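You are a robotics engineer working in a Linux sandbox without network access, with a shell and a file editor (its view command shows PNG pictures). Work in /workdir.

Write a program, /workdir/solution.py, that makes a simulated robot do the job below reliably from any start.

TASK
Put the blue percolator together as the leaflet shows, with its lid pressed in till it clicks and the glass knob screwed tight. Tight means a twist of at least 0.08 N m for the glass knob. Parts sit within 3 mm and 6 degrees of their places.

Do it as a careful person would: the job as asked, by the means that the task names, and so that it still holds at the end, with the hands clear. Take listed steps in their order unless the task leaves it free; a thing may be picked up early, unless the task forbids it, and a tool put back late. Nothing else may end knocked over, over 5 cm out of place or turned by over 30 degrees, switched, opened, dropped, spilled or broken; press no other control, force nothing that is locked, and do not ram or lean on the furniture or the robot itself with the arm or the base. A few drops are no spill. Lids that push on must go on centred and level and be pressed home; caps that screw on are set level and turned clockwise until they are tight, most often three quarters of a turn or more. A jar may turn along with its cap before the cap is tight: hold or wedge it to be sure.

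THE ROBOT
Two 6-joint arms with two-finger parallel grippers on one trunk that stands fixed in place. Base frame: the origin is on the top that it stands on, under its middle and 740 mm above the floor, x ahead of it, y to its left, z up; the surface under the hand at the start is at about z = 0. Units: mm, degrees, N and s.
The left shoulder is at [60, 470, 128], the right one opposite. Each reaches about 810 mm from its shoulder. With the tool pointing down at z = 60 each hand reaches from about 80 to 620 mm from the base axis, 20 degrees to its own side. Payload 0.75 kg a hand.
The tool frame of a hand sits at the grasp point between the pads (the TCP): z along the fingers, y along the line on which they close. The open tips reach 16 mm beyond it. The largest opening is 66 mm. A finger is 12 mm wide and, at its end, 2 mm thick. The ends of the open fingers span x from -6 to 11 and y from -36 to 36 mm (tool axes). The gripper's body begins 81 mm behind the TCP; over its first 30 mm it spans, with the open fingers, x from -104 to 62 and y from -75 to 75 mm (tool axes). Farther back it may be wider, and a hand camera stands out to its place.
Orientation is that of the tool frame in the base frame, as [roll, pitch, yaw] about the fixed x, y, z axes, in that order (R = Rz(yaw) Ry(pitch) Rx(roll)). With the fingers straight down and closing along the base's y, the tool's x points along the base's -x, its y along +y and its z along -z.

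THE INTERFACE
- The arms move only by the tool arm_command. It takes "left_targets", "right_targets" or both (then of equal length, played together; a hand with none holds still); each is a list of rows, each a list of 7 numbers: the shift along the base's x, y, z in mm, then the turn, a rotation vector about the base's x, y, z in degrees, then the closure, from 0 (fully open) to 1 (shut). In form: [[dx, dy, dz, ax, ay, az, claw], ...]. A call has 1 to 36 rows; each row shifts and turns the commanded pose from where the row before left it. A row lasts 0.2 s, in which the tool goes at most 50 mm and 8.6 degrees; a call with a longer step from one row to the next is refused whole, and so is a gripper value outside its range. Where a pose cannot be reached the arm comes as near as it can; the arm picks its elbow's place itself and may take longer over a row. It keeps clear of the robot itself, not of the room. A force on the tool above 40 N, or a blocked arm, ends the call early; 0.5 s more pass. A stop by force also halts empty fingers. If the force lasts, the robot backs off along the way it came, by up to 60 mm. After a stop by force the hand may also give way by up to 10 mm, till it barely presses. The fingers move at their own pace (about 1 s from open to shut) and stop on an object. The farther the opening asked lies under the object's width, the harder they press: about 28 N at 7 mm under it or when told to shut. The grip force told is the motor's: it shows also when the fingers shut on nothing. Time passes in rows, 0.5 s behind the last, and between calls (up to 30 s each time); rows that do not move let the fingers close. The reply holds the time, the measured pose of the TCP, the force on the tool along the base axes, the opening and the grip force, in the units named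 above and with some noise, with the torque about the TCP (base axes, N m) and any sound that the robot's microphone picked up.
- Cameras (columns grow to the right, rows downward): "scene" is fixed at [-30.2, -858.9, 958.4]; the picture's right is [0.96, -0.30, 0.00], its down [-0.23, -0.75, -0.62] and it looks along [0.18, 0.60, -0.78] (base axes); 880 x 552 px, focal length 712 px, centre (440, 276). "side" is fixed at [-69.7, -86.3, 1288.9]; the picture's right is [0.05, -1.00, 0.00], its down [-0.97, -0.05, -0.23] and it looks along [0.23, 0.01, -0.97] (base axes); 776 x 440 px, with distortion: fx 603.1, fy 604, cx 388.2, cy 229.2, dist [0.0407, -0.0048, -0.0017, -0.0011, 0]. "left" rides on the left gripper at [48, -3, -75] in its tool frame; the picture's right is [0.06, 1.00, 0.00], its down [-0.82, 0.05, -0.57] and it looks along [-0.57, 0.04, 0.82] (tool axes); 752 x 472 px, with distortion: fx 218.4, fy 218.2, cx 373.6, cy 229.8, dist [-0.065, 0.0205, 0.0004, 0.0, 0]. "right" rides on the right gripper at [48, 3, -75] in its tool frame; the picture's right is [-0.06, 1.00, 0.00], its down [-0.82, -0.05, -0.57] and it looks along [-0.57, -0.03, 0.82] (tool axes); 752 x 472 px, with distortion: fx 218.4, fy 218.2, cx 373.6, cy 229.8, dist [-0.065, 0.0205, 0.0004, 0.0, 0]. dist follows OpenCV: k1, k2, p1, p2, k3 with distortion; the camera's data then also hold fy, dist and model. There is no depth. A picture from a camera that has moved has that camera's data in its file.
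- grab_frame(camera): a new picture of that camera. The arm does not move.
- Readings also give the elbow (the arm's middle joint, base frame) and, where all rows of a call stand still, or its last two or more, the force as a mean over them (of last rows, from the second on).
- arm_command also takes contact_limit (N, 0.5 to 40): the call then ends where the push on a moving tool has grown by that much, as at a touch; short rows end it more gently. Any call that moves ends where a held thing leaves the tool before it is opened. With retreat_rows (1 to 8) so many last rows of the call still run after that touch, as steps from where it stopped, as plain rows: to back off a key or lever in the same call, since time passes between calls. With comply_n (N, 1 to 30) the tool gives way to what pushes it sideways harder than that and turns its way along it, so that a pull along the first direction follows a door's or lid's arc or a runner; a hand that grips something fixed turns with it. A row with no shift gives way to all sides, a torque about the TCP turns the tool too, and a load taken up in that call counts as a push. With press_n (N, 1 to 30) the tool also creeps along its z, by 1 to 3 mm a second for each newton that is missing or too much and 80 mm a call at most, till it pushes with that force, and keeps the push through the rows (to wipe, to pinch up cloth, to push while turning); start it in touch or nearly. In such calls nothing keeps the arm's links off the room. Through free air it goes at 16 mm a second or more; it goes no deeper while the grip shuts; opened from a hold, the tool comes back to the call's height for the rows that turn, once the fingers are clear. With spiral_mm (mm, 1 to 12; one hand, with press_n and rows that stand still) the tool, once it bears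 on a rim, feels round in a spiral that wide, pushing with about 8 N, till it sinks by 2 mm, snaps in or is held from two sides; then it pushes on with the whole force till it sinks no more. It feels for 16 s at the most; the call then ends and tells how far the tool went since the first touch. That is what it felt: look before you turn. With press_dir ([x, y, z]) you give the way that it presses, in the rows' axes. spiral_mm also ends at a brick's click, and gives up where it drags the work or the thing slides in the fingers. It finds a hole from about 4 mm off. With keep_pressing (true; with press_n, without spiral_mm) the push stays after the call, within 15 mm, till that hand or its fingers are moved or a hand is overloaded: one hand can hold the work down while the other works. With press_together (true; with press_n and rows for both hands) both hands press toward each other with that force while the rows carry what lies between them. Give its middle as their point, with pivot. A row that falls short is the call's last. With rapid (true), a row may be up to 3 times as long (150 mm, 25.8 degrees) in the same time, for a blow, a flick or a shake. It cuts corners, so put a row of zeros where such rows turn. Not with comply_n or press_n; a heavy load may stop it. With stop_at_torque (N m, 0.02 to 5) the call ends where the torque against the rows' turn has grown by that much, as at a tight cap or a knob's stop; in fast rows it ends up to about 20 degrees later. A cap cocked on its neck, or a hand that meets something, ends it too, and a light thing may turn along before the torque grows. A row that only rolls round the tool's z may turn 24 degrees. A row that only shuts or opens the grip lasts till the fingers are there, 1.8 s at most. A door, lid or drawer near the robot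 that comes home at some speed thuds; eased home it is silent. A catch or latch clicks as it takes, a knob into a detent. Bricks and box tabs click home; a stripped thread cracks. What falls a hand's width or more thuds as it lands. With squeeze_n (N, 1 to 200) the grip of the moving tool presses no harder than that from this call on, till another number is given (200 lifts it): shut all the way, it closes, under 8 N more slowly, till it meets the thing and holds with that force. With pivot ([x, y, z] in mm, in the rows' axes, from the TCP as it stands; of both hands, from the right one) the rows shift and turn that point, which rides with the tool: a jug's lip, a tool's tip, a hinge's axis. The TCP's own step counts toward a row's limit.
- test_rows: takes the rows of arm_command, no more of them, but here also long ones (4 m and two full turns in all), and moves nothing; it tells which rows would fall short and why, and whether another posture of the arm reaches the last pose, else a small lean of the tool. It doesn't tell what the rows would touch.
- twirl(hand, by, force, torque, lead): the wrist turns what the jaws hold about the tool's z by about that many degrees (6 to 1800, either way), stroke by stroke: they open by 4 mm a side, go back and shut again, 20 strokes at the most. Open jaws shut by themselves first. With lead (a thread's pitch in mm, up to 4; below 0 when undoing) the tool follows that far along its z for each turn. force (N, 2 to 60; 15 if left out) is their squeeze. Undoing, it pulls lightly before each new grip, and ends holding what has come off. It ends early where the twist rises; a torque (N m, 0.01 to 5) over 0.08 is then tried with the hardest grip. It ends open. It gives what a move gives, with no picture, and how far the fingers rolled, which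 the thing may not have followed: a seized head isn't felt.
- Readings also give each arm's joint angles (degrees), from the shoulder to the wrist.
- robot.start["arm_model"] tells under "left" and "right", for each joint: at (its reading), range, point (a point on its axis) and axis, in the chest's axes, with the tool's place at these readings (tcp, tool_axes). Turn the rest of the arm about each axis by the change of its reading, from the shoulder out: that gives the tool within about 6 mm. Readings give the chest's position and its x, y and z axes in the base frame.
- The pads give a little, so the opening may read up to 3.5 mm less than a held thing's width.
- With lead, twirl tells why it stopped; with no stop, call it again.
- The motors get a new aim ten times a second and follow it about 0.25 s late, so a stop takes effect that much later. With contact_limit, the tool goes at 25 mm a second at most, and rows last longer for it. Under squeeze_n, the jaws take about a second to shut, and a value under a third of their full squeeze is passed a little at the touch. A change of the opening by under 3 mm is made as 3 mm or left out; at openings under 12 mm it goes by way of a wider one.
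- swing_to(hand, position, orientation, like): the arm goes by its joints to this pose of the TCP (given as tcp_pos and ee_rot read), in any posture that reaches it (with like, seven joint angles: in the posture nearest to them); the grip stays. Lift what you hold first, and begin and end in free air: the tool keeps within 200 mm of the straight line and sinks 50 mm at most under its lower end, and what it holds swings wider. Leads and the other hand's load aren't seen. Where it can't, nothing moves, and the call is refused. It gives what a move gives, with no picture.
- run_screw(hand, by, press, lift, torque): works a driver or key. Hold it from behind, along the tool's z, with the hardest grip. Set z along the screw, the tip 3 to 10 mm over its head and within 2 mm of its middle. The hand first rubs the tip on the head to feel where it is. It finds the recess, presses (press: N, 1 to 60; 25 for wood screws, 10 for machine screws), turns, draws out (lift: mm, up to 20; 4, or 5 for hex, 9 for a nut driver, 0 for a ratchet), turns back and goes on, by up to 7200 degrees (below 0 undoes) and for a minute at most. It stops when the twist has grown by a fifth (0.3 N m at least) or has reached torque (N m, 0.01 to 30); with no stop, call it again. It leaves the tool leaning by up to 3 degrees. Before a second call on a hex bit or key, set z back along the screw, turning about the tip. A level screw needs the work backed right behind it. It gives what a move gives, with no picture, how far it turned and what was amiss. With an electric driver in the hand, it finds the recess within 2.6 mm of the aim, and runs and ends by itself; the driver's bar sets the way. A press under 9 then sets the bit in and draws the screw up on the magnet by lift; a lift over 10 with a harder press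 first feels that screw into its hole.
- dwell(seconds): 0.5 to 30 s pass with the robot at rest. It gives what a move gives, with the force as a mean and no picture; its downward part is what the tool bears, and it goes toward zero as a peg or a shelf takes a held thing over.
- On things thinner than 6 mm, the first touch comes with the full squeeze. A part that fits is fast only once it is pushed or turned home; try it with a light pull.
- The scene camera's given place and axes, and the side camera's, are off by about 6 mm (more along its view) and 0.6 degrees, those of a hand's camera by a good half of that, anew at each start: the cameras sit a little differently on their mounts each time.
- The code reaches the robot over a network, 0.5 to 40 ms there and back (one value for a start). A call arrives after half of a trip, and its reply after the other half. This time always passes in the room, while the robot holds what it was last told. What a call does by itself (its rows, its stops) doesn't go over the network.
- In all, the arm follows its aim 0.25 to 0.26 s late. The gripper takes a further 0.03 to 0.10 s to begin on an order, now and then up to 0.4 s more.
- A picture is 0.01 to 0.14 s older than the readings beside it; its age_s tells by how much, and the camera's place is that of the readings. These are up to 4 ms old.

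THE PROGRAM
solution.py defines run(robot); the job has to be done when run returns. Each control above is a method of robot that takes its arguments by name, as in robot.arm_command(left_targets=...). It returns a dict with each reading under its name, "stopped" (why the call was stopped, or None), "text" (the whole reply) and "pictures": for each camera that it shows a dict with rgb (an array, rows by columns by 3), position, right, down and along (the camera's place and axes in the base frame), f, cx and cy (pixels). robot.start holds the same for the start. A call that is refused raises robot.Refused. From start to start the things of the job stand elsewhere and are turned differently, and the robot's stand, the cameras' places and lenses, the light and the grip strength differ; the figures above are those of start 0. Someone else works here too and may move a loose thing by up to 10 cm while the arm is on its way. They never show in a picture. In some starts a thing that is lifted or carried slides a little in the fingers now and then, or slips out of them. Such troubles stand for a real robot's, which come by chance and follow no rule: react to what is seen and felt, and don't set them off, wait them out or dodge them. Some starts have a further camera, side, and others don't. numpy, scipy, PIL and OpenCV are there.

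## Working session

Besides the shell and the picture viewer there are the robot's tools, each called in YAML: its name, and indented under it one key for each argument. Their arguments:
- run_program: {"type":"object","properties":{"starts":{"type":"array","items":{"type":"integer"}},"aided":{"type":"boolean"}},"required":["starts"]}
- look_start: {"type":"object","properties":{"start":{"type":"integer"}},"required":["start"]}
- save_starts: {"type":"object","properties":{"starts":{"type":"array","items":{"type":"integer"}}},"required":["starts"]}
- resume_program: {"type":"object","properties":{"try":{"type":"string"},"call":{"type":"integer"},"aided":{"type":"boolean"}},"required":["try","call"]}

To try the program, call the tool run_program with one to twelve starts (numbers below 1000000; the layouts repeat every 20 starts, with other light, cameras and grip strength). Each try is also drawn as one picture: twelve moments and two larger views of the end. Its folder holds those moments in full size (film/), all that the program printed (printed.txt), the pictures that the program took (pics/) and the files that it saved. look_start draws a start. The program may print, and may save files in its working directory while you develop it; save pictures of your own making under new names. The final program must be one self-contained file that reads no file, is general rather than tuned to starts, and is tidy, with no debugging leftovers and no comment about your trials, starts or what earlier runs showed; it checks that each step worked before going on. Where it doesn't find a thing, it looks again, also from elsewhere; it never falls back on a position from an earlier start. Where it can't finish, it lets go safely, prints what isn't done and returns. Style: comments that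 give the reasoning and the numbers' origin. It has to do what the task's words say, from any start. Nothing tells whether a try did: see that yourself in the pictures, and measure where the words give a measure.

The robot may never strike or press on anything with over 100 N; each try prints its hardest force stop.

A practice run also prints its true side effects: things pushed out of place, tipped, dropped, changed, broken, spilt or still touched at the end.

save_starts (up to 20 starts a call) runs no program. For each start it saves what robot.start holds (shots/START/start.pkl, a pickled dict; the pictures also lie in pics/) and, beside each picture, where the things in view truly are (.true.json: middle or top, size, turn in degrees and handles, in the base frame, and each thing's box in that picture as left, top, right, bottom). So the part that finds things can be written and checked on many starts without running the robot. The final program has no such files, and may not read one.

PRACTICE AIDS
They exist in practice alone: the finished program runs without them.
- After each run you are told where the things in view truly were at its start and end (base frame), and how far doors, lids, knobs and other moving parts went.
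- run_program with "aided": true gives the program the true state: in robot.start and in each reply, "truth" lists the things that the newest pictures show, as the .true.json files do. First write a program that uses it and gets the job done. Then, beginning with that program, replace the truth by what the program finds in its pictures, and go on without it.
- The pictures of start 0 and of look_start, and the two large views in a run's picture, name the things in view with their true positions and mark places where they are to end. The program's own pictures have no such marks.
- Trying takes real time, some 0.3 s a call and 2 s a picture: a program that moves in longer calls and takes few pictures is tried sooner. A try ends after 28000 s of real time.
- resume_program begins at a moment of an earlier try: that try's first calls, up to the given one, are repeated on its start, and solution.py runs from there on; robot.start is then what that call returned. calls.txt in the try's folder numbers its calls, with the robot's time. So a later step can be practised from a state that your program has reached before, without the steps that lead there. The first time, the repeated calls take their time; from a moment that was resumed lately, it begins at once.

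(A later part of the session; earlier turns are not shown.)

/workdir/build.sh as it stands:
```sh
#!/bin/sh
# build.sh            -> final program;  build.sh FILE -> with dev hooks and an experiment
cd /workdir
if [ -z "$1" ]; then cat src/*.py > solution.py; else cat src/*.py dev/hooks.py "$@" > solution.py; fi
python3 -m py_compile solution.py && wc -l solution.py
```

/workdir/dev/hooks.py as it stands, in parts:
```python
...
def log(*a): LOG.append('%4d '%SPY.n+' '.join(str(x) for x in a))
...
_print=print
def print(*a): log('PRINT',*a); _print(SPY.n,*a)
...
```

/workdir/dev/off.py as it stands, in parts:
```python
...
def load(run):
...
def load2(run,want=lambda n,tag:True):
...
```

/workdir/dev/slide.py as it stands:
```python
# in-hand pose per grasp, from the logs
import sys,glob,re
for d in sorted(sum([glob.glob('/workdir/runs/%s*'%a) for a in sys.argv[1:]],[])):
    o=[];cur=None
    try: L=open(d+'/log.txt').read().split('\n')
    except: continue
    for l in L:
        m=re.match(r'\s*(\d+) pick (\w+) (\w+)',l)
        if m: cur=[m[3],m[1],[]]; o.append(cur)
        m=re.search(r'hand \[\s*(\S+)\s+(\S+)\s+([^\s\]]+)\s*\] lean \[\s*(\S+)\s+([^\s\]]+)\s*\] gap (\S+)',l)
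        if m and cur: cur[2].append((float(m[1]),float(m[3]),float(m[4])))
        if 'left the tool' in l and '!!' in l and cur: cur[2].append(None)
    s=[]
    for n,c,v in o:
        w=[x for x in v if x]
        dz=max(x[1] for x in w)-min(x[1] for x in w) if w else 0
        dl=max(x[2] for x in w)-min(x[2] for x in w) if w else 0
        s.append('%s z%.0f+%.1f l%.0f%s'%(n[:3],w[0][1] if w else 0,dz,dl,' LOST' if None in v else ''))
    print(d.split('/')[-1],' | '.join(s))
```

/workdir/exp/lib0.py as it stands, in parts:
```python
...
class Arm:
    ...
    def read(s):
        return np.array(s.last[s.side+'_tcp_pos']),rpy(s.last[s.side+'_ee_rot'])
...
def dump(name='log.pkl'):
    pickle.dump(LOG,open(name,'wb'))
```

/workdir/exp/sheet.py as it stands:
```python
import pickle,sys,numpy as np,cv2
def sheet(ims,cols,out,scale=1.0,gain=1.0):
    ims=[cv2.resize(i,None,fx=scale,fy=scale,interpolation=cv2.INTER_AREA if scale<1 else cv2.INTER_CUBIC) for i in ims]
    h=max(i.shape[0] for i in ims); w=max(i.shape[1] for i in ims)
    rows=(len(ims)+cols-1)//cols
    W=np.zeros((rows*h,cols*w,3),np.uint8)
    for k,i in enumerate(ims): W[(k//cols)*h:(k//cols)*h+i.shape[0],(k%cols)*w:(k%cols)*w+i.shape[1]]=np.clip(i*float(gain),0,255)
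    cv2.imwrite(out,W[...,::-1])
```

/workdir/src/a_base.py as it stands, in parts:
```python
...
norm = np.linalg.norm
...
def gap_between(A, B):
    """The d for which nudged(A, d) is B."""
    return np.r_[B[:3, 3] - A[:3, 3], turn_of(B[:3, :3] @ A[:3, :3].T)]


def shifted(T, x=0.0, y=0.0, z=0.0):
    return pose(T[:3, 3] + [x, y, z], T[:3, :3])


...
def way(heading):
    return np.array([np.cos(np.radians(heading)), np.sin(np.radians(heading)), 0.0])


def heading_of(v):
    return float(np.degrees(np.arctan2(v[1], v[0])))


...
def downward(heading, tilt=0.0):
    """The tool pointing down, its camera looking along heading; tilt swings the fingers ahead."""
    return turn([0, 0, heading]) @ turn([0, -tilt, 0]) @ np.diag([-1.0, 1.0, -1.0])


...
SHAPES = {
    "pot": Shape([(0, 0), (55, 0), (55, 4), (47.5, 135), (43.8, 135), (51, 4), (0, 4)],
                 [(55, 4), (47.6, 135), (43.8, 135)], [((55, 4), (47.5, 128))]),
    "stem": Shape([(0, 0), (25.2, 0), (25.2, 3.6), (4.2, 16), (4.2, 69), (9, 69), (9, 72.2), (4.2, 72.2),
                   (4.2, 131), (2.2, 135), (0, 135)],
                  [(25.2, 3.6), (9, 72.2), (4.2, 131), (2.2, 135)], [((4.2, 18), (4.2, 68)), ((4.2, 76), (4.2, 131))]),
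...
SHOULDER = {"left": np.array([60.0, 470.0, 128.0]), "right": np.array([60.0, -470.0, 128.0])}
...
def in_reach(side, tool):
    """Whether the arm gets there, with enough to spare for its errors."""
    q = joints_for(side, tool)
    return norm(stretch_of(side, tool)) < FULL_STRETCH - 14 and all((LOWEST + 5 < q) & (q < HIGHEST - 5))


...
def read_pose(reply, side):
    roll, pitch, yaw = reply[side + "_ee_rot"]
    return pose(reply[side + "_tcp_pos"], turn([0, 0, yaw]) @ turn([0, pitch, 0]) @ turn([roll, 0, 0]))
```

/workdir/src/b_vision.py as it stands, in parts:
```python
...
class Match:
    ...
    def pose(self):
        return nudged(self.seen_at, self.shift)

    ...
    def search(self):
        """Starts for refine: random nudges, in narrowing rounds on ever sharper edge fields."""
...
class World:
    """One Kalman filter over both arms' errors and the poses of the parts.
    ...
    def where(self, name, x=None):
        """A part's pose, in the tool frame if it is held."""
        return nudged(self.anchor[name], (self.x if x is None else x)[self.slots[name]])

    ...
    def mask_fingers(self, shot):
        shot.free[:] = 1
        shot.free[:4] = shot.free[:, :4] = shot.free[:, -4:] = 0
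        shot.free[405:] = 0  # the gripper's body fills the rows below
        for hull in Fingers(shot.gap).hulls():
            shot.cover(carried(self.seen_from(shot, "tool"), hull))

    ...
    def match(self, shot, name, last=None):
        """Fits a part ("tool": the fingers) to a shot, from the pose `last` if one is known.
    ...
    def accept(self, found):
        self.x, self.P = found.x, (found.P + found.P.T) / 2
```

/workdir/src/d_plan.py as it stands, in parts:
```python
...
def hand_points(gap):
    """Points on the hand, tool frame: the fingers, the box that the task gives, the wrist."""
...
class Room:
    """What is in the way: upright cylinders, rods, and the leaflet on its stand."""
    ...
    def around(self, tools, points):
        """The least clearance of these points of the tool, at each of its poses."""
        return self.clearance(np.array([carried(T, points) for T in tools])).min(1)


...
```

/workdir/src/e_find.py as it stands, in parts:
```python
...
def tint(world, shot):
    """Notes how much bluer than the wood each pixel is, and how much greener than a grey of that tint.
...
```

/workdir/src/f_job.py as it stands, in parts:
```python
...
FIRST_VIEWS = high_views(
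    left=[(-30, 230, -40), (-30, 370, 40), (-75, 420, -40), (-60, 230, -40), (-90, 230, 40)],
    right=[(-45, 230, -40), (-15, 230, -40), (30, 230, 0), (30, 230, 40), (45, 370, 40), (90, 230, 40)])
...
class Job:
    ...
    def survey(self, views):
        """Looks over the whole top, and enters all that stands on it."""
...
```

```bash
cd /workdir && cat > dev/t12.py <<'EOF'
# replay the first survey of runs; -v prints every accepted match
exec(open('/workdir/dev/off.py').read())
V='-v' in sys.argv
class J(Job):
    def __init__(s,shots): s.world=World(); s.placed={}; s.lost_at={}; s.q=list(shots)
    def view_from(s,side,tool):
        shot=s.q.pop(0); W=s.world; f=W.match(shot,'tool')
        if f.share>.6: W.accept(f)
        W.mask_fingers(shot); tint(W,shot); shot.seen=set(); return [shot]
_m,_a=World.match,World.accept
def m_(s,shot,name,last=None):
    m=_m(s,shot,name,last); m.name=name
    if V and name!='tool' and m.count: print('   ',shot.n,shot.side[0],name,'share %.2f n %d whole %.2f surprise %.0f reach %.0f'%(m.share,m.count,m.whole,m.surprise,m.reach))
    return m
def a_(s,m):
    _a(s,m)
    if V and m.name!='tool': print('      -> err',s.where(m.name)[:2,3]-T[m.name]['centre'][:2],'sd',np.sqrt(np.diag(s.P)[s.slots[m.name][:2]]),'joints',s.x[s.slots[m.shot.side][:6]])
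World.match,World.accept=m_,a_
for run in sorted(sum([glob.glob('/workdir/runs/'+a+'*') for a in sys.argv[1:] if a!='-v'],[])):
    run=run.split('/')[-1]
    try: S=load2(run,lambda n,tag:n<42)[:11]
    except Exception as e: continue
    if len(S)<11: continue
    T=S[-1].truth; j=J(S); t0=time.time(); j.survey(FIRST_VIEWS); W=j.world
    o=[]
    for n in SHAPES:
        if n not in W.anchor: o.append(n+' MISSING'); continue
        e=W.where(n)[:2,3]-T[n]['centre'][:2]; k=W.slots[n][:2]
        o.append('%s %.0f(%.1f)'%(n[:3],norm(e),np.sqrt(e@np.linalg.inv(W.P[np.ix_(k,k)])@e)))
    print(run,'%.0fs'%(time.time()-t0),' '.join(o),'leaf',None if W.leaflet is None else '%.0f'%norm(W.leaflet[:2,3]-T['leaflet']['centre'][:2]),'handle %.0f'%((W.handles[0]-T['pot']['yaw']+180)%360-180),flush=True)
EOF
python3 dev/t12.py 020_start54 -v; python3 dev/t12.py 016 017 020
```

```text
    26 r pot share 0.89 n 218 whole 1.00 surprise 0 reach 0
      -> err [-3.3  -0.41] sd [11.91  8.91] joints [ 0.01 -0.11 -0.1   0.2  -0.44 -0.12]
    4 l pot share 0.35 n 173 whole 0.78 surprise 5 reach 21
      -> err [ 4.86 -2.08] sd [10.98  8.34] joints [-0.64  0.09  0.71  1.84  1.28  3.86]
    10 l pot share 0.23 n 145 whole 0.66 surprise 23 reach 8
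    13 l pot share 0.23 n 221 whole 1.00 surprise 5 reach 5
    16 l pot share 0.32 n 130 whole 0.59 surprise 18 reach 9
    29 r pot share 0.87 n 51 whole 0.23 surprise 1 reach 2
      -> err [ 1.72 -1.99] sd [10.67  8.16] joints [-0.31  0.05 -0.16 -0.03 -0.39  0.45]
    32 r pot share 0.80 n 217 whole 1.00 surprise 0 reach 7
      -> err [ 2.65 -1.61] sd [7.28 5.57] joints [-0.3   0.07 -0.1  -0.03 -0.54  0.55]
    35 r pot share 0.90 n 215 whole 1.00 surprise 0 reach 8
      -> err [ 3.96 -1.39] sd [5.94 3.21] joints [-0.28  0.12 -0.23 -0.14 -0.6   0.48]
    29 r lid share 0.76 n 166 whole 1.00 surprise 0 reach 0
      -> err [ 3.25 -1.37] sd [2.89 4.4 ] joints [-0.29  0.09 -0.25 -0.14 -0.58  0.49]
    4 l lid share 0.21 n 156 whole 1.00 surprise 6 reach 3
    13 l lid share 0.26 n 155 whole 1.00 surprise 7 reach 6
    16 l lid share 0.26 n 105 whole 0.67 surprise 3 reach 9
    23 r lid share 0.79 n 125 whole 0.75 surprise 0 reach 3
      -> err [ 3.77 -1.  ] sd [2.72 4.32] joints [-0.3   0.12 -0.3  -0.17 -0.6   0.51]
    26 r lid share 0.74 n 166 whole 1.00 surprise 1 reach 2
      -> err [ 3.7  -1.29] sd [2.68 4.29] joints [-0.31  0.1  -0.31 -0.19 -0.6   0.51]
    20 r knob share 0.85 n 53 whole 1.00 surprise 0 reach 0
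      -> err [ 1.39 -0.88] sd [3.13 3.69] joints [-0.31  0.09 -0.33 -0.19 -0.58  0.5 ]
    4 l knob share 0.38 n 67 whole 1.00 surprise 4 reach 4
    10 l knob share 0.56 n 27 whole 0.40 surprise 4 reach 8
    13 l knob share 0.32 n 69 whole 1.00 surprise 7 reach 6
    23 r knob share 0.57 n 53 whole 1.00 surprise 2 reach 2
      -> err [ 1.85 -0.65] sd [3.04 3.63] joints [-0.29  0.12 -0.38 -0.19 -0.53  0.54]
    10 l stem share 0.66 n 165 whole 1.00 surprise 5 reach 0
      -> err [-39.03 -29.45] sd [7.96 8.75] joints [-0.98  0.02  0.28  2.54  1.75  3.92]
    4 l stem share 0.62 n 166 whole 1.00 surprise 28 reach 3
    4 l stem share 0.62 n 166 whole 1.00 surprise 12 reach 0
      -> err [-71.25 -40.04] sd [5.52 5.96] joints [-2.24  0.6   0.41  2.3   0.67  2.49]
    13 l stem share 0.61 n 166 whole 1.00 surprise 1 reach 3
      -> err [-71.1  -40.72] sd [5.37 5.47] joints [-2.29  0.6   0.46  2.3   0.61  2.44]
    16 l stem share 0.54 n 166 whole 1.00 surprise 11 reach 2
      -> err [-67.48 -39.1 ] sd [5.24 5.28] joints [-3.1   0.25  0.16  3.06  1.71  1.12]
    29 r stem share 0.15 n 165 whole 1.00 surprise 10 reach 3
    32 r stem share 0.13 n 164 whole 1.00 surprise 3 reach 4
    35 r stem share 0.23 n 164 whole 1.00 surprise 20 reach 7
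    7 l plate share 0.65 n 138 whole 1.00 surprise 0 reach 0
      -> err [-31.29 -15.86] sd [3.85 4.06] joints [-3.12  0.25  0.12  3.06  1.75  1.1 ]
    4 l plate share 0.57 n 140 whole 1.00 surprise 25 reach 2
    4 l plate share 0.60 n 139 whole 1.00 surprise 5 reach 0
      -> err [-36.78 -30.28] sd [3.89 3.67] joints [-3.43  0.27  0.14  3.12  1.82  0.62]
    10 l plate share 0.52 n 22 whole 0.16 surprise 22 reach 5
    13 l plate share 0.61 n 119 whole 0.86 surprise 5 reach 2
      -> err [-36.96 -31.77] sd [3.63 3.54] joints [-3.83  0.15  0.21  3.08  1.94 -0.16]
    16 l plate share 0.52 n 139 whole 1.00 surprise 6 reach 2
      -> err [-38.27 -31.06] sd [3.56 3.44] joints [-4.28  0.18  0.07  3.13  2.33 -0.94]
    29 r plate share 0.14 n 139 whole 1.00 surprise 3 reach 4
    32 r plate share 0.12 n 139 whole 1.00 surprise 10 reach 4
    35 r plate share 0.17 n 139 whole 1.00 surprise 12 reach 6
    10 l basket share 0.60 n 224 whole 1.00 surprise 0 reach 0
      -> err [-40.07 -22.55] sd [4.64 3.25] joints [-4.28  0.19  0.08  3.13  2.32 -0.95]
    4 l basket share 0.53 n 226 whole 1.00 surprise 20 reach 2
    4 l basket share 0.54 n 226 whole 1.00 surprise 4 reach 0
      -> err [-54.49 -26.33] sd [4.24 3.55] joints [-4.56  0.22  0.08  3.2   2.27 -1.33]
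    7 l basket share 0.54 n 46 whole 0.20 surprise 15 reach 6
      -> err [-55.95 -22.66] sd [3.99 3.12] joints [-5.17  0.21  0.56  3.32  2.04 -2.11]
    13 l basket share 0.53 n 190 whole 0.84 surprise 4 reach 2
      -> err [-55.46 -23.37] sd [3.91 3.08] joints [-5.24  0.33  0.79  3.28  1.87 -2.28]
    16 l basket share 0.54 n 226 whole 1.00 surprise 2 reach 2
      -> err [-55.41 -23.45] sd [3.89 3.06] joints [-5.28  0.32  0.82  3.31  1.86 -2.34]
    26 r basket share 0.37 n 40 whole 0.18 surprise 17 reach 5
    29 r basket share 0.15 n 227 whole 1.00 surprise 18 reach 3
    32 r basket share 0.13 n 226 whole 1.00 surprise 9 reach 3
    35 r basket share 0.07 n 226 whole 1.00 surprise 7 reach 5
020_start54 17s pot 16(3.1) ste 74(14.8) bas 60(15.1) pla 50(14.4) lid 10(3.1) kno 5(1.6) leaf None handle -2
016_start0 15s pot 1(0.4) ste 1(0.7) bas 1(0.7) pla 1(0.7) lid 2(1.2) kno 3(1.3) leaf 12 handle 1
016_start1 18s pot 6(3.8) ste 5(2.6) bas 5(2.8) pla 4(1.9) lid 5(2.6) kno 6(2.5) leaf 17 handle -2
016_start2 18s pot 2(1.3) ste 2(0.7) bas 1(0.5) pla 3(1.5) lid 7(3.5) kno 9(3.7) leaf 35 handle -2
016_start7 17s pot 6(3.3) ste 4(2.5) bas 5(2.8) pla 6(3.0) lid 4(2.1) kno 2(1.0) leaf 7 handle 0
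017_start1 18s pot 7(4.2) ste 5(2.9) bas 6(3.3) pla 5(2.4) lid 5(2.8) kno 5(2.2) leaf 17 handle 1
017_start12 17s pot 5(2.8) ste 4(1.9) bas 4(1.9) pla 3(1.7) lid 4(2.0) kno 4(1.8) leaf 19 handle 3
017_start17 18s pot 4(1.9) ste 4(2.0) bas 5(2.8) pla 4(2.1) lid 1(0.3) kno 3(1.3) leaf 6 handle -2
017_start2 19s pot 2(1.3) ste 1(0.7) bas 1(0.7) pla 3(1.3) lid 7(3.3) kno 8(3.5) leaf 43 handle -2
017_start3 18s pot 3(1.8) ste 4(2.5) bas 3(1.4) pla 3(1.4) lid 6(3.1) kno 6(3.1) leaf 5 handle -4
017_start6 17s pot 5(2.2) ste 3(1.6) bas 3(1.7) pla 3(1.5) lid 4(1.7) kno 3(1.3) leaf 12 handle -4
020_start2 17s pot 2(1.3) ste 2(0.7) bas 1(0.6) pla 3(1.4) lid 7(3.4) kno 8(3.5) leaf 35 handle -2
020_start44 17s pot 1(0.3) ste 2(0.9) bas 2(0.9) pla 1(0.5) lid 3(1.4) kno 3(1.3) leaf 22 handle -1
020_start45 15s pot 1(0.8) ste 2(1.2) bas 4(2.4) pla 3(1.6) lid 1(0.5) kno 3(1.1) leaf 16 handle -1
020_start48 15s pot 2(1.1) ste 1(0.6) bas 2(0.9) pla 2(1.1) lid 1(0.6) kno 2(0.8) leaf 12 handle 3
020_start49 14s pot 2(1.2) ste 2(1.4) bas 2(0.9) pla 3(1.3) lid 3(1.5) kno 4(1.8) leaf 8 handle 0
020_start50 14s pot 1(0.7) ste 2(1.2) bas 1(0.7) pla 1(0.8) lid 3(1.4) kno 4(1.8) leaf 129 handle 0
020_start51 14s pot 6(3.3) ste 3(1.6) bas 3(1.5) pla 3(1.5) lid 6(3.0) kno 6(3.1) leaf 26 handle -2
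020_start54 16s pot 16(3.1) ste 74(14.8) bas 60(15.1) pla 50(14.4) lid 10(3.1) kno 5(1.6) leaf None handle -2
020_start55 15s pot 3(1.7) ste 2(1.2) bas 1(0.5) pla 1(0.8) lid 1(0.5) kno 0(0.2) leaf 26 handle 1
020_start58 15s pot 4(2.3) ste 6(3.3) bas 5(2.7) pla 5(2.8) lid 8(3.4) kno 5(2.8) leaf 16 handle -2
020_start59 15s pot 8(4.5) ste 4(2.3) bas 6(3.4) pla 6(3.2) lid 8(3.5) kno 9(4.6) leaf 12 handle 1
```

```bash
cd /workdir && for r in 45 54 59 51; do echo == $r; sed -n '/fit [a-z]* knob/,$p' runs/020_start$r/log.txt | grep -v "approach\|recover" | cut -c1-200; done
```

```text
== 45
 440 fit right knob 207.68849958737093
 444   look knob 0.70/37/s4 lid 0.74/148/s4 | hand [ 3.8  0.3 23.7] lean [ 0.4 -0. ] gap 31.5 {knob [184.0, -241.0] t1 y-167 z181.0}
 452   look knob 0.65/37/s1 lid 0.86/76/s1 pot 0.66/115/s3 | hand [ 4.   0.4 23.8] lean [-0.1 -0.2] gap 31.5 {knob [214.0, -224.0] t1 y-167 z165.0}
 458   lower False 4 calls [ 0.  -0.1 -5.8] F 12.5 drag 4.5
 458 screw
 464   twist False 
        tq 5 1 2 -1 2 4 
        Fz 8 11 8 10 11 11 
        z  177.4 177.3 177.2 176.8 176.8 176.6 gap 31.5
 465     {knob [214.0, -224.0] t0 y103 z153.0} {lid [214.0, -225.0] t0 y71 z129.0} {pot [215.0, -225.0] t0 y-23 z0.0}
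 469 screw
 474   look knob 0.47/54/s1 lid 0.95/103/s1 pot 0.73/185/s2 
 482   lower True 4 calls [-0.2  1.3 -0.4] F 3.2 drag 4.0
 485   lower True 3 calls [-0.5  0.5 -0.2] F 4.1 drag 3.8
 487   look knob 0.51/63/s4 lid 0.93/91/s0 
 489   lower False 1 calls [-0.   0.  -9.9] F 12.1 drag 3.8
 514   twist True 
        tq 6 6 5 4 2 0 4 11 4 2 7 3 8 7 9 8 7 7 14 22 16 18 14 23 16 
        Fz 6 8 9 7 10 9 8 11 10 9 9 12 9 11 13 11 8 9 14 9 8 10 10 11 12 
        z  183.3 183.2 182.8 182.5 182.3 182.4 182.2 182.0 182.0 181.9 181.6 181.3 181.0 181.0 180.9 180.9 180.6 180.4 180.3 180.3 180.3 180.2 180.1 180.1 180.1 gap 30.8
 515     {knob [215.0, -225.0] t0 y179 z150.0} {lid [215.0, -225.0] t0 y56 z129.0} {pot [216.0, -226.0] t0 y-35 z0.0}
 515 leave right knob -462.44326921717624
 521   look knob 0.65/29/s8 lid 0.90/84/s4 
 521   seat [ -0.5   3.2 146.3] lean 2.6 {knob [214.0, -226.0] t0 y179 z150.0} {pot [215.0, -227.0] t0 y-36 z0.0}
 522 PRINT Not done: the knob doesn't look right in its seat.
== 54
 544 fit right knob 225.8287525617822
 549   look knob 0.67/40/s5 lid 0.73/135/s7 pot 0.72/110/s1 | hand [ 3.1 -0.2 23.8] lean [2.2 0.9] gap 32.4 {knob [126.0, -197.0] t1 y74 z178.0}
 556   look knob 0.60/38/s4 lid 0.89/72/s4 pot 0.61/102/s2 | hand [ 3.5 -0.2 23.9] lean [1.1 0.4] gap 32.4 {knob [149.0, -175.0] t2 y74 z163.0}
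 563   lower False 6 calls [-0.9  0.1 -4.6] F 14.3 drag 3.9
 563 screw
 569   twist False 
        tq 2 2 3 5 5 5 
        Fz 8 9 10 8 11 11 
        z  176.6 176.6 176.3 176.0 176.0 175.6 gap 32.4
 570     {knob [151.0, -174.0] t0 y-15 z153.0} {lid [151.0, -174.0] t0 y117 z129.0} {pot [152.0, -174.0] t0 y28 z0.0}
 574 screw
 579   look knob 0.62/53/s3 lid 0.89/87/s2 pot 0.64/167/s2 
 588   lower True 4 calls [-0.6  0.8 -0.1] F 4.4 drag 4.4
 590   lower True 2 calls [ 0.3 -0.6 -0.4] F 4.0 drag 4.2
 592   look ~knob 0.57/62/s22 knob 0.60/62/s0 lid 0.93/88/s6 pot 0.69/144/s2 
 594   lower False 1 calls [ -0.2  -0.1 -10. ] F 11.9 drag 4.2
 618   twist True 
        tq 6 4 4 5 2 4 3 4 3 4 5 3 6 6 5 7 7 7 12 18 15 7 34 18 
        Fz 6 5 10 8 9 12 13 13 9 13 9 11 12 11 9 11 11 8 12 10 9 9 8 8 
        z  181.0 180.8 180.7 180.0 180.0 180.0 180.1 179.9 179.9 179.6 179.3 179.0 178.9 179.1 179.2 179.1 178.8 178.1 177.8 177.9 177.9 177.9 177.9 177.9 gap 32.0
 619     {knob [148.0, -172.0] t0 y36 z150.0} {lid [148.0, -172.0] t0 y80 z129.0} {pot [149.0, -173.0] t0 y-7 z0.0}
 619 leave right knob -444.2569029974422
 625   look knob 0.67/48/s10 lid 0.83/86/s2 pot 0.55/177/s2 
 625   seat [  0.    3.1 144.9] lean 1.4 {knob [148.0, -172.0] t0 y36 z150.0} {pot [149.0, -172.0] t0 y-7 z0.0}
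 626 PRINT Not done: the knob doesn't look right in its seat.
== 59
 384 fit right knob 213.8202105896602
 388   look knob 0.71/39/s0 lid 0.70/130/s5 | hand [ 5.7 -0.  24.3] lean [-2.4 -0.1] gap 32.3 {knob [226.0, -91.0] t3 y-93 z176.0}
 396   look knob 0.80/40/s0 lid 0.81/80/s5 | hand [ 5.8  0.  24.1] lean [-2.3 -0.2] gap 32.3 {knob [249.0, -73.0] t2 y-93 z166.0}
 406   lower False 6 calls [-0.1  0.1 -5.1] F 10.0 drag 3.8
 406 screw
 412   twist False 
        tq 1 3 1 5 -1 2 
        Fz 11 7 10 4 4 9 
        z  173.7 173.4 173.1 173.0 172.9 172.7 gap 32.0
 413     {knob [251.0, -73.0] t0 y176 z153.0} {lid [251.0, -73.0] t0 y2 z129.0} {pot [250.0, -72.0] t0 y127 z0.0}
 417 screw
 422   look knob 0.69/53/s1 lid 0.92/87/s1 
 431   lower True 4 calls [-0.6  0.4 -0.2] F 3.3 drag 3.9
 434   lower True 3 calls [-0.8  0.1  0. ] F 2.8 drag 3.7
 436   look knob 0.49/61/s9 lid 0.93/73/s1 
 441   lower False 4 calls [ -0.2   0.3 -10.2] F 9.8 drag 3.7
 466   twist False 
        tq 3 4 6 6 3 4 -5 5 4 4 4 4 7 2 4 2 10 10 8 10 7 18 18 2 2 
        Fz 2 5 5 7 11 9 10 9 8 9 14 15 10 15 14 12 10 10 8 8 4 12 12 12 10 
        z  178.9 178.6 178.4 178.3 178.2 178.2 177.9 178.1 177.5 177.5 177.2 176.9 176.8 176.6 176.7 176.2 176.1 176.0 176.0 176.0 176.0 175.5 175.4 175.6 175.8 gap 31.4
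 467     {knob [261.0, -78.0] t0 y-134 z150.0} {lid [261.0, -78.0] t0 y-39 z129.0} {pot [261.0, -76.0] t0 y88 z0.0}
 471 screw
 477   look ~knob 0.34/34/s33 ~lid 0.87/116/s59 lid 0.87/117/s4 
 485   lower True 4 calls [-0.4  1.  -0.4] F 2.9 drag 3.6
 489   lower True 4 calls [ 0.5 -0.3  0.3] F 2.9 drag 3.4
 491   look knob 0.58/62/s2 lid 0.97/73/s1 
 495   lower False 3 calls [ -0.1   0.1 -10.1] F 10.4 drag 3.4
 500   twist True 
        tq 15 21 15 20 17 
        Fz 4 2 3 6 6 
        z  176.9 176.9 176.9 177.1 177.1 gap 31.0
 501     {knob [258.0, -80.0] t0 y-158 z150.0} {lid [258.0, -80.0] t0 y-62 z129.0} {pot [259.0, -79.0] t0 y66 z0.0}
 501 leave right knob -455.8449525924692
 507   look knob 0.72/53/s1 lid 0.95/85/s1 
 507   seat [  0.   -0.1 151.5] lean 1.2 {knob [258.0, -80.0] t0 y-158 z150.0} {pot [259.0, -79.0] t0 y66 z0.0}
 508 PRINT The percolator is put together.
== 51
 439 fit right knob 222.0598993329108
 443   look knob 0.70/37/s0 lid 0.73/153/s6 | hand [ 3.2 -0.1 23.6] lean [ 1.2 -0.4] gap 32.0 {knob [148.0, -154.0] t1 y-177 z178.0}
 450   look knob 0.66/37/s1 lid 0.87/76/s3 ~pot 0.56/21/s2 | hand [ 3.4 -0.1 23.4] lean [ 1.4 -0.3] gap 32.0 {knob [173.0, -132.0] t2 y-176 z164.0}
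 459   lower False 5 calls [ 0.4 -0.9 -6.5] F 12.7 drag 3.7
 459 screw
 465   twist False 
        tq 4 0 7 2 2 2 
        Fz 5 6 7 14 7 9 
        z  176.4 176.3 175.7 175.2 174.9 174.5 gap 32.0
 466     {knob [172.0, -132.0] t0 y93 z153.0} {lid [172.0, -132.0] t0 y27 z129.0} {pot [174.0, -132.0] t0 y20 z0.0}
 470 screw
 475   look knob 0.61/53/s1 lid 0.90/87/s2 ~pot 0.61/21/s1 
 491   lower True 6 calls [0.9 0.2 0.3] F 3.2 drag 4.2
 494   lower True 3 calls [0.2 0.9 0.6] F 4.1 drag 4.2
 496   look knob 0.57/61/s12 lid 0.89/84/s1 ~pot 0.62/19/s2 
 499   lower False 2 calls [ 0.3 -0.5 -9.5] F 13.2 drag 4.2
 524   twist True 
        tq 7 3 0 3 -1 3 4 2 3 5 2 2 3 4 3 -3 -2 7 13 7 15 11 5 24 15 
        Fz 5 9 11 7 9 9 11 12 12 13 8 9 11 14 12 8 11 11 8 14 11 10 12 11 7 
        z  180.4 180.3 179.8 179.4 179.3 179.1 178.7 178.8 179.1 179.2 178.9 178.6 178.3 177.6 177.9 177.6 178.0 177.7 177.2 177.0 176.8 176.7 176.8 176.6 176.6 gap 32.0
 525     {knob [168.0, -131.0] t0 y152 z150.0} {lid [168.0, -131.0] t0 y-4 z129.0} {pot [170.0, -131.0] t0 y-11 z0.0}
 525 leave right knob -447.706042446997
 531   look ~knob 0.66/17/s11 lid 0.75/101/s4 pot 0.88/24/s2 
 531   seat [  0.    0.  149.6] lean 0.0 {knob [168.0, -131.0] t0 y152 z150.0} {pot [170.0, -132.0] t0 y-11 z0.0}
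 532 PRINT The percolator is put together.
```

```bash
cd /workdir && python3 - <<'EOF'
import glob,re
for d in sorted(glob.glob('runs/01[567]*')+glob.glob('runs/020*')):
    try: t=open(d+'/log.txt').read()
    except: continue
    m=re.search(r'fit \w+ knob',t)
    if not m: continue
    pre=t[:m.start()]; t=t[m.start():]
    k=re.findall(r'\{knob \S+ \S+ t\d+ y(-?\d+) z\S+\}\n',t.split('twist')[0])
    l0=re.findall(r'\{lid \S+ \S+ t\d+ y(-?\d+) z129',pre)
    e=re.findall(r'\{knob \S+ \S+ t\d+ y(-?\d+) z(\S+)\} \{lid \S+ \S+ t\d+ y(-?\d+) z\S+\} \{pot \S+ \S+ t\d+ y(-?\d+)',t)
    tq=re.findall(r'tq (.*)',t)
    if not(k and l0 and e): continue
    r0=int(k[-1])-int(l0[-1])
    print(d[5:],[(r0-(int(a)-int(c))-20)%360+20 for a,z,c,p in e],'z',e[-1][1],'lid turned',(int(e[-1][2])-int(l0[-1])+180)%360-180,'tq',' '.join(tq[-1].split()[-9:]))
EOF
cat runs/020_start59/calls.txt | tail -3; ls runs/020_start59
```

```text
015_start13 [299, 360] z 150.0 lid turned -9 tq 2 2 7 14 34
016_start0 [309, 354] z 150.0 lid turned -51 tq 3 2 5 5 5 16 17 21
016_start7 [315, 362] z 150.0 lid turned -63 tq 6 6 5 8 7 8 16 13 20
017_start1 [109, 359] z 150.0 lid turned -5 tq 9 3 5 7 6 12 16 16 21
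017_start12 [308, 359] z 150.0 lid turned -10 tq 3 5 15 13 16 30
017_start17 [308, 351] z 150.0 lid turned -8 tq 0 2 15 20
017_start2 [212] z 144.0 lid turned -4 tq 8 12 10 10 8 7 8 9 17
017_start3 [308, 360] z 150.0 lid turned 0 tq 4 4 15 17 31
017_start6 [317, 360] z 150.0 lid turned -7 tq 7 12 9 12 5 23
020_start44 [88, 357] z 150.0 lid turned -17 tq 8 -2 9 14 9 9 16 19 19
020_start45 [90, 359] z 150.0 lid turned -15 tq 7 7 14 22 16 18 14 23 16
020_start48 [87, 360] z 150.0 lid turned -5 tq 7 7 3 14 13 14 15 23 19
020_start49 [87, 358] z 150.0 lid turned -20 tq 7 10 11 14 10 15 15 19 16
020_start51 [91, 361] z 150.0 lid turned -31 tq -2 7 13 7 15 11 5 24 15
020_start54 [88, 360] z 150.0 lid turned -38 tq 7 7 7 12 18 15 7 34 18
020_start58 [90, 354] z 150.0 lid turned -3 tq 5 1 4 3 3 13 13 22 18
020_start59 [91, 360, 361] z 150.0 lid turned -64 tq 15 21 15 20 17
506 498.3 s arm_command
507 498.3 s grab_frame
508 504.8 s arm_command
calls.pkl
calls.txt
dbg
film
film.png
log.txt
pics
printed.txt
solution.py
```

```bash
cd /workdir && python3 - <<'EOF'
import pickle,glob,numpy as np
D={1:[],3:[]};F={1:[],3:[]}
for d in glob.glob('runs/020*'):
    C=[c for c in pickle.load(open(d+'/calls.pkl','rb'))[0] if c[1]=='arm_command']
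    for a,b in zip(C,C[1:]):
        s='left' if 'left_targets' in b[2] else 'right'; R=np.array(b[2][s+'_targets'])
        o='right' if s=='left' else 'left'
        if not R[:,:6].any():
            D[len(R)].append(b[3][o+'_wrist_torque'][2]); F[len(R)].append(b[3][o+'_ft_force'][2]-a[3][o+'_ft_force'][2])
            if len(R)==3: ex=b
for k in D: print(k,len(D[k]),np.std(D[k]),np.std(F[k]))
print(ex[3]['text'])
EOF
```

```text
1 704 0.03447686061040173 0.7761835590394123
3 280 0.031840943190573144 0.7295475778640808
t: 528.5
left_tcp_pos: [301.6, 465.5, 331.4]
left_ee_rot: [179.9, -0.3, 178.2]
left_ft_force: [5.3, 0.5, 6.4]
left_mean force: [5.8, -0.36, 5.48]
left_wrist_torque: [0.07, 0.26, 0.05]
left_finger_gap: 44.5
left_grasp_force: 0.0
left_joint angles: [1.2, -18.8, 0.0, 89.4, -0.1, 109.8, -0.7]
left_elbow: [20.1, 471.1, 431.0]
right_tcp_pos: [203.7, -165.8, 180.5]
right_ee_rot: [-178.9, 0.5, 109.3]
right_ft_force: [1.5, 3.0, 2.5]
right_mean force: [1.63, 2.76, 2.01]
right_wrist_torque: [-0.18, 0.12, 0.01]
right_finger_gap: 59.7
right_grasp_force: 0.2
right_joint angles: [64.4, -2.9, 0.0, 102.5, 0.5, 81.4, 135.0]
right_elbow: [79.0, -430.1, 431.1]
right joints allow a turn about the tool's z of: [40.0, -310.0]
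chest position: [-0.0, 0.1, 128.0]
chest axes: [[1.0, 0.0, 0.0], [0.0, 1.0, 0.0], [0.0, 0.0, 1.0]]
```

```bash
cd /workdir
cat > exp/e9.py <<'EOF'
import re
def _run(robot):
    out=[]; side='right'; T0=read_pose(robot.start,side); shown=0
    def probe(A,step,tag):
        nonlocal shown
        hi=shifted(A,z=max(0,250-A[2,3]))
        rows=[[*map(float,gap_between(T0,hi)),0.0],[*map(float,gap_between(hi,A)),0.0]]+[[*map(float,step),0,0,0,0.0]]*34
        try: r=robot.test_rows(right_targets=rows)
        except robot.Refused as e: _print(e); return
        if shown<2: shown+=1; _print(r['text'][:500])
        out.append((tag,A,step,r['text']))
    for b in (-60,0,45,90,130):
        for z in (22,45,90,170):
            for tilt in (-30,0,18,45):
                for off in (0,90) if tilt else (0,45,90,150):
                    A=pose([*(SHOULDER[side]+260*way(b))[:2],z],downward(b+off,tilt))
                    probe(A,-5*way(b),('base',b,z,tilt,off))
    for b in (-90,-45,0,30):
        for z in (22,60,170):
            for off in (-60,0,60):
                p=230*way(b); h=heading_of(p*[1,1,0]*.5-SHOULDER[side])
                probe(pose([*p[:2],z],downward(h+off)),-5*way(b),('mast',b,z,0,off))
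    pickle.dump(out,open('probe.pkl','wb'))
EOF
./build.sh exp/e9.py; python3 - <<'EOF'
import pickle
C=pickle.load(open('/workdir/runs/020_start50/calls.pkl','rb'))[0]
print([t for c in C[-30:] for t in c[3].get('truth',[]) if 'lid' in t['name']][-1])
C=pickle.load(open('/workdir/runs/020_start2/calls.pkl','rb'))[0]
print([t for c in C[-60:] for t in c[3].get('truth',[]) if 'plate' in t['name']][-1])
EOF
```

```text
1705 solution.py
{'name': 'percolator lid', 'centre': [407.0, 171.0, 14.0], 'size': [97.0, 97.0, 28.0], 'yaw': -90.0, 'tilt': 180, 'foot_top_z': [0.0, 28.0]}
{'name': 'spreader plate', 'centre': [243.0, 71.0, 137.0], 'size': [62.0, 62.0, 18.0], 'yaw': 176.0, 'tilt': 51, 'foot_top_z': [98.0, 176.0]}
```

run_program:
  starts: [55]

```text
start 55: the program ran to its end; ended at 5 s after 236 calls; force stops 0; side effects: none; picture: runs/021_start55/film.png
truly, at the start (base frame, mm): percolator pot middle [227.0, -233.0, 68.0], turned -175.0 degrees; pump stem middle [301.0, -35.0, 68.0], turned 130.0 degrees; percolator basket middle [319.0, 390.0, 23.0], turned -130.0 degrees; spreader plate middle [266.0, 64.0, 9.0], turned -168.0 degrees; percolator lid middle [311.0, -442.0, 14.0], turned 171.0 degrees; glass knob middle [177.0, -407.0, 15.0], turned -121.0 degrees; leaflet middle [532.0, -471.0, 133.0], turned -92.0 degrees
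truly, at the end (base frame, mm): percolator pot middle [227.0, -233.0, 68.0], turned -175.0 degrees; pump stem middle [301.0, -35.0, 68.0], turned 130.0 degrees; percolator basket middle [319.0, 390.0, 23.0], turned -130.0 degrees; spreader plate middle [266.0, 64.0, 9.0], turned -168.0 degrees; percolator lid middle [311.0, -442.0, 14.0], turned 171.0 degrees; glass knob middle [177.0, -407.0, 15.0], turned -121.0 degrees; leaflet middle [532.0, -471.0, 133.0], turned -92.0 degrees
right hand would fall short: row 31, 32, 33, 34, 35, 36 (row 31: the arm would meet the robot's body; short by 6.0 mm and 0.0 degrees; no clear posture reaches the last pose from here)
right hand would fall short: row 19, 20, 21, 22, 23, 24, 25, 26, 27, 28, 29, 30, 31, 32, 33, 34, 35, 36 (row 19: the arm would meet the robot's body; short by 7.0 mm and 0.0 degrees; no clear posture reaches the last pose from here)
calls 236 t 0 real 67
```

```bash
cd /workdir && cat > dev/t13.py <<'EOF'
exec(open('/workdir/dev/off.py').read())
import re,collections
P=pickle.load(open('/workdir/runs/021_start55/probe.pkl','rb')); R=Room(World()); T=collections.defaultdict(list)
for tag,A,step,text in P:
    m=re.search(r'\(row (\d+): ([^;]*);',text)
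    if not m: T[tag[0],tag[3],tag[4]].append('%d/%d:-'%tag[1:3]); continue
    k=int(m[1]); L=shifted(A,*(step*max(0,k-2.5))); r=norm(L[:2,3]-(SHOULDER['right'][:2] if tag[0]=='base' else 0))
    ok=in_reach('right',L)
    T[tag[0],tag[3],tag[4]].append('%d/%d:%s'%(tag[1],tag[2],('r%.0f c%.0f%s'%(r,R.around([L],hand_points(66))[0],'' if ok else 'x') if 'body' in m[2] else 'J' if not ok else 'r%.0f %s'%(r,m[2][:14]))+('!' if k<3 else '')))
for k,v in T.items(): print(k,' '.join(v))
EOF
python3 dev/t13.py
```

```text
('base', -30, 0) -60/22:r118 c2 -60/45:r123 c17 -60/90:r123 c44 -60/170:- 0/22:r118 c2 0/45:r128 c20 0/90:r122 c44 0/170:- 45/22:r118 c2 45/45:r127 c20 45/90:r123 c44 45/170:- 90/22:r118 c2 90/45:r122 c17 90/90:r122 c44 90/170:- 130/22:r127 c-12 130/45:r123 c-11 130/90:r123 c6 130/170:-
('base', -30, 90) -60/22:r178 c32 -60/45:r167 c30 -60/90:r142 c13 -60/170:- 0/22:r178 c32 0/45:r168 c30 0/90:r142 c13 0/170:- 45/22:r173 c27 45/45:r168 c30 45/90:r148 c18 45/170:- 90/22:r178 c28 90/45:r162 c13 90/90:r148 c18 90/170:- 130/22:r260 joint 6 at its! 130/45:r260 joint 6 at its! 130/90:r260 joint 6 at its! 130/170:r260 joint 6 at its!
('base', 0, 0) -60/22:r137 c16 -60/45:r128 c6 -60/90:r118 c1 -60/170:- 0/22:r138 c16 0/45:r128 c6 0/90:r118 c1 0/170:- 45/22:r133 c10 45/45:r127 c5 45/90:r118 c1 45/170:- 90/22:r132 c10 90/45:r128 c6 90/90:r118 c1 90/170:- 130/22:r158 c-8 130/45:r152 c-3 130/90:r123 c4 130/170:-
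('base', 0, 45) -60/22:r172 c16 -60/45:r162 c6 -60/90:r142 c6 -60/170:- 0/22:r168 c11 0/45:r158 c1 0/90:r138 c6 0/170:- 45/22:r168 c11 45/45:r158 c1 45/90:r143 c6 45/170:- 90/22:r172 c16 90/45:r162 c6 90/90:r142 c6 90/170:- 130/22:r162 c-0 130/45:r162 c6 130/90:r138 c6 130/170:-
('base', 0, 90) -60/22:r167 c21 -60/45:r167 c29 -60/90:r142 c10 -60/170:- 0/22:r168 c21 0/45:r168 c29 0/90:r142 c10 0/170:- 45/22:r173 c26 45/45:r168 c29 45/90:r148 c14 45/170:- 90/22:r168 c21 90/45:r168 c29 90/90:r142 c10 90/170:- 130/22:r260 joint 6 at its! 130/45:r260 joint 6 at its! 130/90:r260 joint 6 at its! 130/170:r260 joint 6 at its!
('base', 0, 150) -60/22:r148 c-36 -60/45:r142 c-39 -60/90:r118 c6 -60/170:- 0/22:r162 c-23 0/45:r152 c-32 0/90:r132 c6 0/170:- 45/22:r260 joint 6 at its! 45/45:r260 joint 6 at its! 45/90:r260 joint 6 at its! 45/170:r260 joint 6 at its! 90/22:r260 joint 6 at its! 90/45:r260 joint 6 at its! 90/90:r260 joint 6 at its! 90/170:r260 joint 6 at its! 130/22:r260 joint 6 at its! 130/45:r260 joint 6 at its! 130/90:r260 joint 6 at its! 130/170:r260 joint 6 at its!
('base', 18, 0) -60/22:r188 c30 -60/45:r148 c-10 -60/90:r118 c-17 -60/170:- 0/22:r192 c35 0/45:r148 c-10 0/90:r118 c-17 0/170:- 45/22:r193 c35 45/45:r143 c-15 45/90:r113 c-19 45/170:- 90/22:r192 c35 90/45:r148 c-10 90/90:r118 c-17 90/170:- 130/22:r198 c5 130/45:r172 c6 130/90:r123 c-17 130/170:-
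('base', 18, 90) -60/22:r167 c21 -60/45:r162 c24 -60/90:r142 c11 -60/170:- 0/22:r168 c21 0/45:r168 c28 0/90:r148 c15 0/170:- 45/22:r173 c24 45/45:r168 c28 45/90:r153 c20 45/170:- 90/22:r260 joint 6 at its! 90/45:r260 joint 6 at its! 90/90:r260 joint 6 at its! 90/170:r260 joint 6 at its! 130/22:r260 joint 6 at its! 130/45:r260 joint 6 at its! 130/90:r260 joint 6 at its! 130/170:r260 joint 6 at its!
('base', 45, 0) -60/22:J! -60/45:J! -60/90:r162 c-30x -60/170:r142 the arm can't  0/22:J! 0/45:J! 0/90:r162 c-30x 0/170:r122 c6x 45/22:r217 c-16x 45/45:J! 45/90:r163 c-30x 45/170:r118 c6x 90/22:J! 90/45:J! 90/90:r162 c-30x 90/170:r112 c6x 130/22:r227 c-26x 130/45:J 130/90:r162 c-30x 130/170:r142 the arm can't 
('base', 45, 90) -60/22:r167 c15 -60/45:r157 c19 -60/90:r142 c17 -60/170:- 0/22:r178 c24 0/45:r168 c27 0/90:r148 c21 0/170:- 45/22:r173 c20 45/45:r168 c27 45/90:r153 c25 45/170:- 90/22:r260 joint 6 at its! 90/45:r260 joint 6 at its! 90/90:r260 joint 6 at its! 90/170:r260 joint 6 at its! 130/22:r260 joint 6 at its! 130/45:r260 joint 6 at its! 130/90:r260 joint 6 at its! 130/170:r260 joint 6 at its!
('mast', 0, -60) -90/22:r92 c-21 -90/60:r88 c-12 -90/170:r78 c-3 -45/22:r102 c-1 -45/60:r88 c-6 -45/170:- 0/22:r78 c-16 0/60:r62 c-11 0/170:- 30/22:J! 30/60:J! 30/170:J!
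('mast', 0, 0) -90/22:r128 c2 -90/60:r128 c3 -90/170:- -45/22:r92 c-17 -45/60:r72 c-12 -45/170:- 0/22:r102 c1 0/60:r88 c0 0/170:- 30/22:J! 30/60:J! 30/170:J!
('mast', 0, 60) -90/22:r102 c-8 -90/60:r88 c-16 -90/170:r72 c-18 -45/22:r117 c-8 -45/60:r107 c-3 -45/170:r72 c-6 0/22:r82 c-12 0/60:r68 c-11 0/170:- 30/22:J! 30/60:J! 30/170:J!
```

```bash
cd /workdir && cat >> dev/t13.py <<'EOF'
L=[]
for tag,A,step,text in P:
    m=re.search(r'\(row (\d+): ([^;]*);',text)
    if m and 'body' in m[2] and int(m[1])>2 and tag[0]=='base':
        T=shifted(A,*(step*(int(m[1])-2.5)))
        if in_reach('right',T): L.append((tag,T))
base=list(R.posts); x,y,_=SHOULDER['right']
for r in (104,108,112,116):
    for top in (60,70,80,90):
        R.posts=base+[(x,y,r,top)]; c=R.around([T for _,T in L],hand_points(60))
        print(r,top,'max %.0f'%c.max(),'n>3:',(c>3).sum(),'median %.0f'%np.median(c),'tilt0off0',c[[t[3:]==(0,0) and t[1]==45 for t,_ in L]].round(), {t[2:] for (t,_),k in zip(L,c) if k>5})
EOF
python3 dev/t13.py | tail -16 | cut -c1-260; python3 - <<'EOF'
import json,glob,numpy as np
for k in range(20):
    T={}
    for f in glob.glob('/workdir/shots/%d/pics/*.true.json'%k):
        for t in json.load(open(f))['things']: T[t['name']]=t
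    for n,t in T.items():
        r=min(np.hypot(t['centre'][0]-60,t['centre'][1]-s) for s in(470,-470)); m=np.hypot(*t['centre'][:2])
        if r<170 or m<140: print(k,n,round(r),round(m),end='; ')
EOF
```

```text
104 60 max 22 n>3: 80 median 10 tilt0off0 [10.  5.  1.] {(22, 45, 90), (22, -30, 90), (45, 45, 90), (90, -30, 0), (45, -30, 90), (45, 0, 45), (22, 0, 45), (22, 18, 90), (90, 0, 150), (45, 18, 90), (45, 0, 90), (90, 45, 90), (22, 0, 90), (90, -30, 90), (45, -30
104 70 max 19 n>3: 80 median 8 tilt0off0 [10.  5.  1.] {(22, 45, 90), (22, -30, 90), (45, 45, 90), (90, -30, 0), (45, -30, 90), (45, 0, 45), (22, 0, 45), (22, 18, 90), (90, 0, 150), (45, 18, 90), (45, 0, 90), (90, 45, 90), (22, 0, 90), (90, -30, 90), (45, -30,
104 80 max 14 n>3: 77 median 6 tilt0off0 [4. 5. 1.] {(22, 45, 90), (22, -30, 90), (45, 45, 90), (90, -30, 0), (45, -30, 90), (45, 0, 45), (22, 0, 45), (22, 18, 90), (90, 0, 150), (45, 18, 90), (45, 0, 90), (90, 45, 90), (22, 0, 90), (90, -30, 90), (45, -30, 0)
104 90 max 12 n>3: 63 median 5 tilt0off0 [-6.  5.  1.] {(22, 45, 90), (22, 18, 0), (90, 0, 150), (22, -30, 90), (22, 0, 90), (45, 0, 90), (90, 18, 90), (45, 18, 90), (90, -30, 0), (90, -30, 90), (45, -30, 0), (45, -30, 90), (45, 45, 90), (90, 0, 90), (45, 0, 0
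108 60 max 19 n>3: 77 median 6 tilt0off0 [10.  5.  1.] {(22, 45, 90), (22, -30, 90), (45, 45, 90), (90, -30, 0), (45, -30, 90), (45, 0, 45), (22, 0, 45), (22, 18, 90), (90, 0, 150), (45, 18, 90), (45, 0, 90), (90, 45, 90), (22, 0, 90), (90, -30, 90), (45, -30,
108 70 max 15 n>3: 77 median 6 tilt0off0 [10.  5.  1.] {(22, 45, 90), (22, -30, 90), (45, 45, 90), (90, -30, 0), (45, -30, 90), (45, 0, 45), (22, 0, 45), (22, 18, 90), (90, 0, 150), (45, 18, 90), (45, 0, 90), (90, 45, 90), (22, 0, 90), (90, -30, 90), (45, -30,
108 80 max 11 n>3: 56 median 4 tilt0off0 [4. 5. 1.] {(22, 45, 90), (22, -30, 90), (45, 45, 90), (45, -30, 90), (45, 0, 45), (22, 0, 45), (22, 18, 90), (90, 0, 150), (45, 18, 90), (45, 0, 90), (90, 45, 90), (22, 0, 90), (90, -30, 90), (45, -30, 0), (90, 0, 45),
108 90 max 8 n>3: 33 median 1 tilt0off0 [-6.  5.  1.] {(22, 45, 90), (22, 18, 0), (90, 0, 150), (22, -30, 90), (90, 18, 90), (45, 18, 90), (45, 45, 90), (90, -30, 90), (45, -30, 0), (45, 0, 0), (22, 0, 90)}
112 60 max 18 n>3: 69 median 6 tilt0off0 [10.  5.  1.] {(22, 45, 90), (22, -30, 90), (45, 45, 90), (90, -30, 0), (45, -30, 90), (45, 0, 45), (22, 0, 45), (22, 18, 90), (90, 0, 150), (45, 18, 90), (45, 0, 90), (90, 45, 90), (22, 0, 90), (90, -30, 90), (90, 0, 4
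112 70 max 14 n>3: 64 median 4 tilt0off0 [10.  5.  1.] {(22, 45, 90), (22, -30, 90), (45, 45, 90), (90, -30, 0), (45, -30, 90), (45, 0, 45), (22, 0, 45), (22, 18, 90), (90, 0, 150), (45, 18, 90), (45, 0, 90), (90, 45, 90), (90, -30, 90), (22, 18, 0), (90, 18, 
112 80 max 8 n>3: 39 median 1 tilt0off0 [4. 5. 0.] {(22, 45, 90), (22, 18, 90), (90, 0, 150), (22, -30, 90), (90, 18, 90), (45, 45, 90), (45, 18, 0), (45, -30, 90), (45, 0, 0), (22, 0, 45)}
112 90 max 6 n>3: 11 median -1 tilt0off0 [-6.  5.  0.] {(45, 0, 0)}
116 60 max 16 n>3: 62 median 5 tilt0off0 [9. 5. 1.] {(22, 45, 90), (22, 18, 0), (90, 0, 150), (22, -30, 90), (45, 0, 90), (90, 18, 90), (45, 18, 90), (90, -30, 0), (90, -30, 90), (45, -30, 90), (45, 18, 0), (90, 0, 45), (45, 0, 45), (90, 0, 90), (90, 45, 90), 
116 70 max 13 n>3: 50 median 2 tilt0off0 [9. 5. 1.] {(22, 45, 90), (22, 18, 0), (90, 0, 150), (45, 18, 90), (90, -30, 90), (90, -30, 0), (45, 18, 0), (45, 0, 0), (22, 0, 0)}
116 80 max 6 n>3: 26 median -1 tilt0off0 [ 4.  5. -4.] {(22, 45, 90), (45, 18, 0), (45, 0, 0)}
116 90 max 4 n>3: 4 median -5 tilt0off0 [-6.  4. -4.] set()
0 pump stem 421 99; 1 glass knob 132 523; 4 glass knob 146 472; 9 percolator basket 361 117; 10 pump stem 378 110; 10 percolator lid 164 309; 10 glass knob 147 553; 11 glass knob 159 335; 15 glass knob 133 444; 16 glass knob 161 480; 18 glass knob 150 379; 19 glass knob 134 346; 
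```

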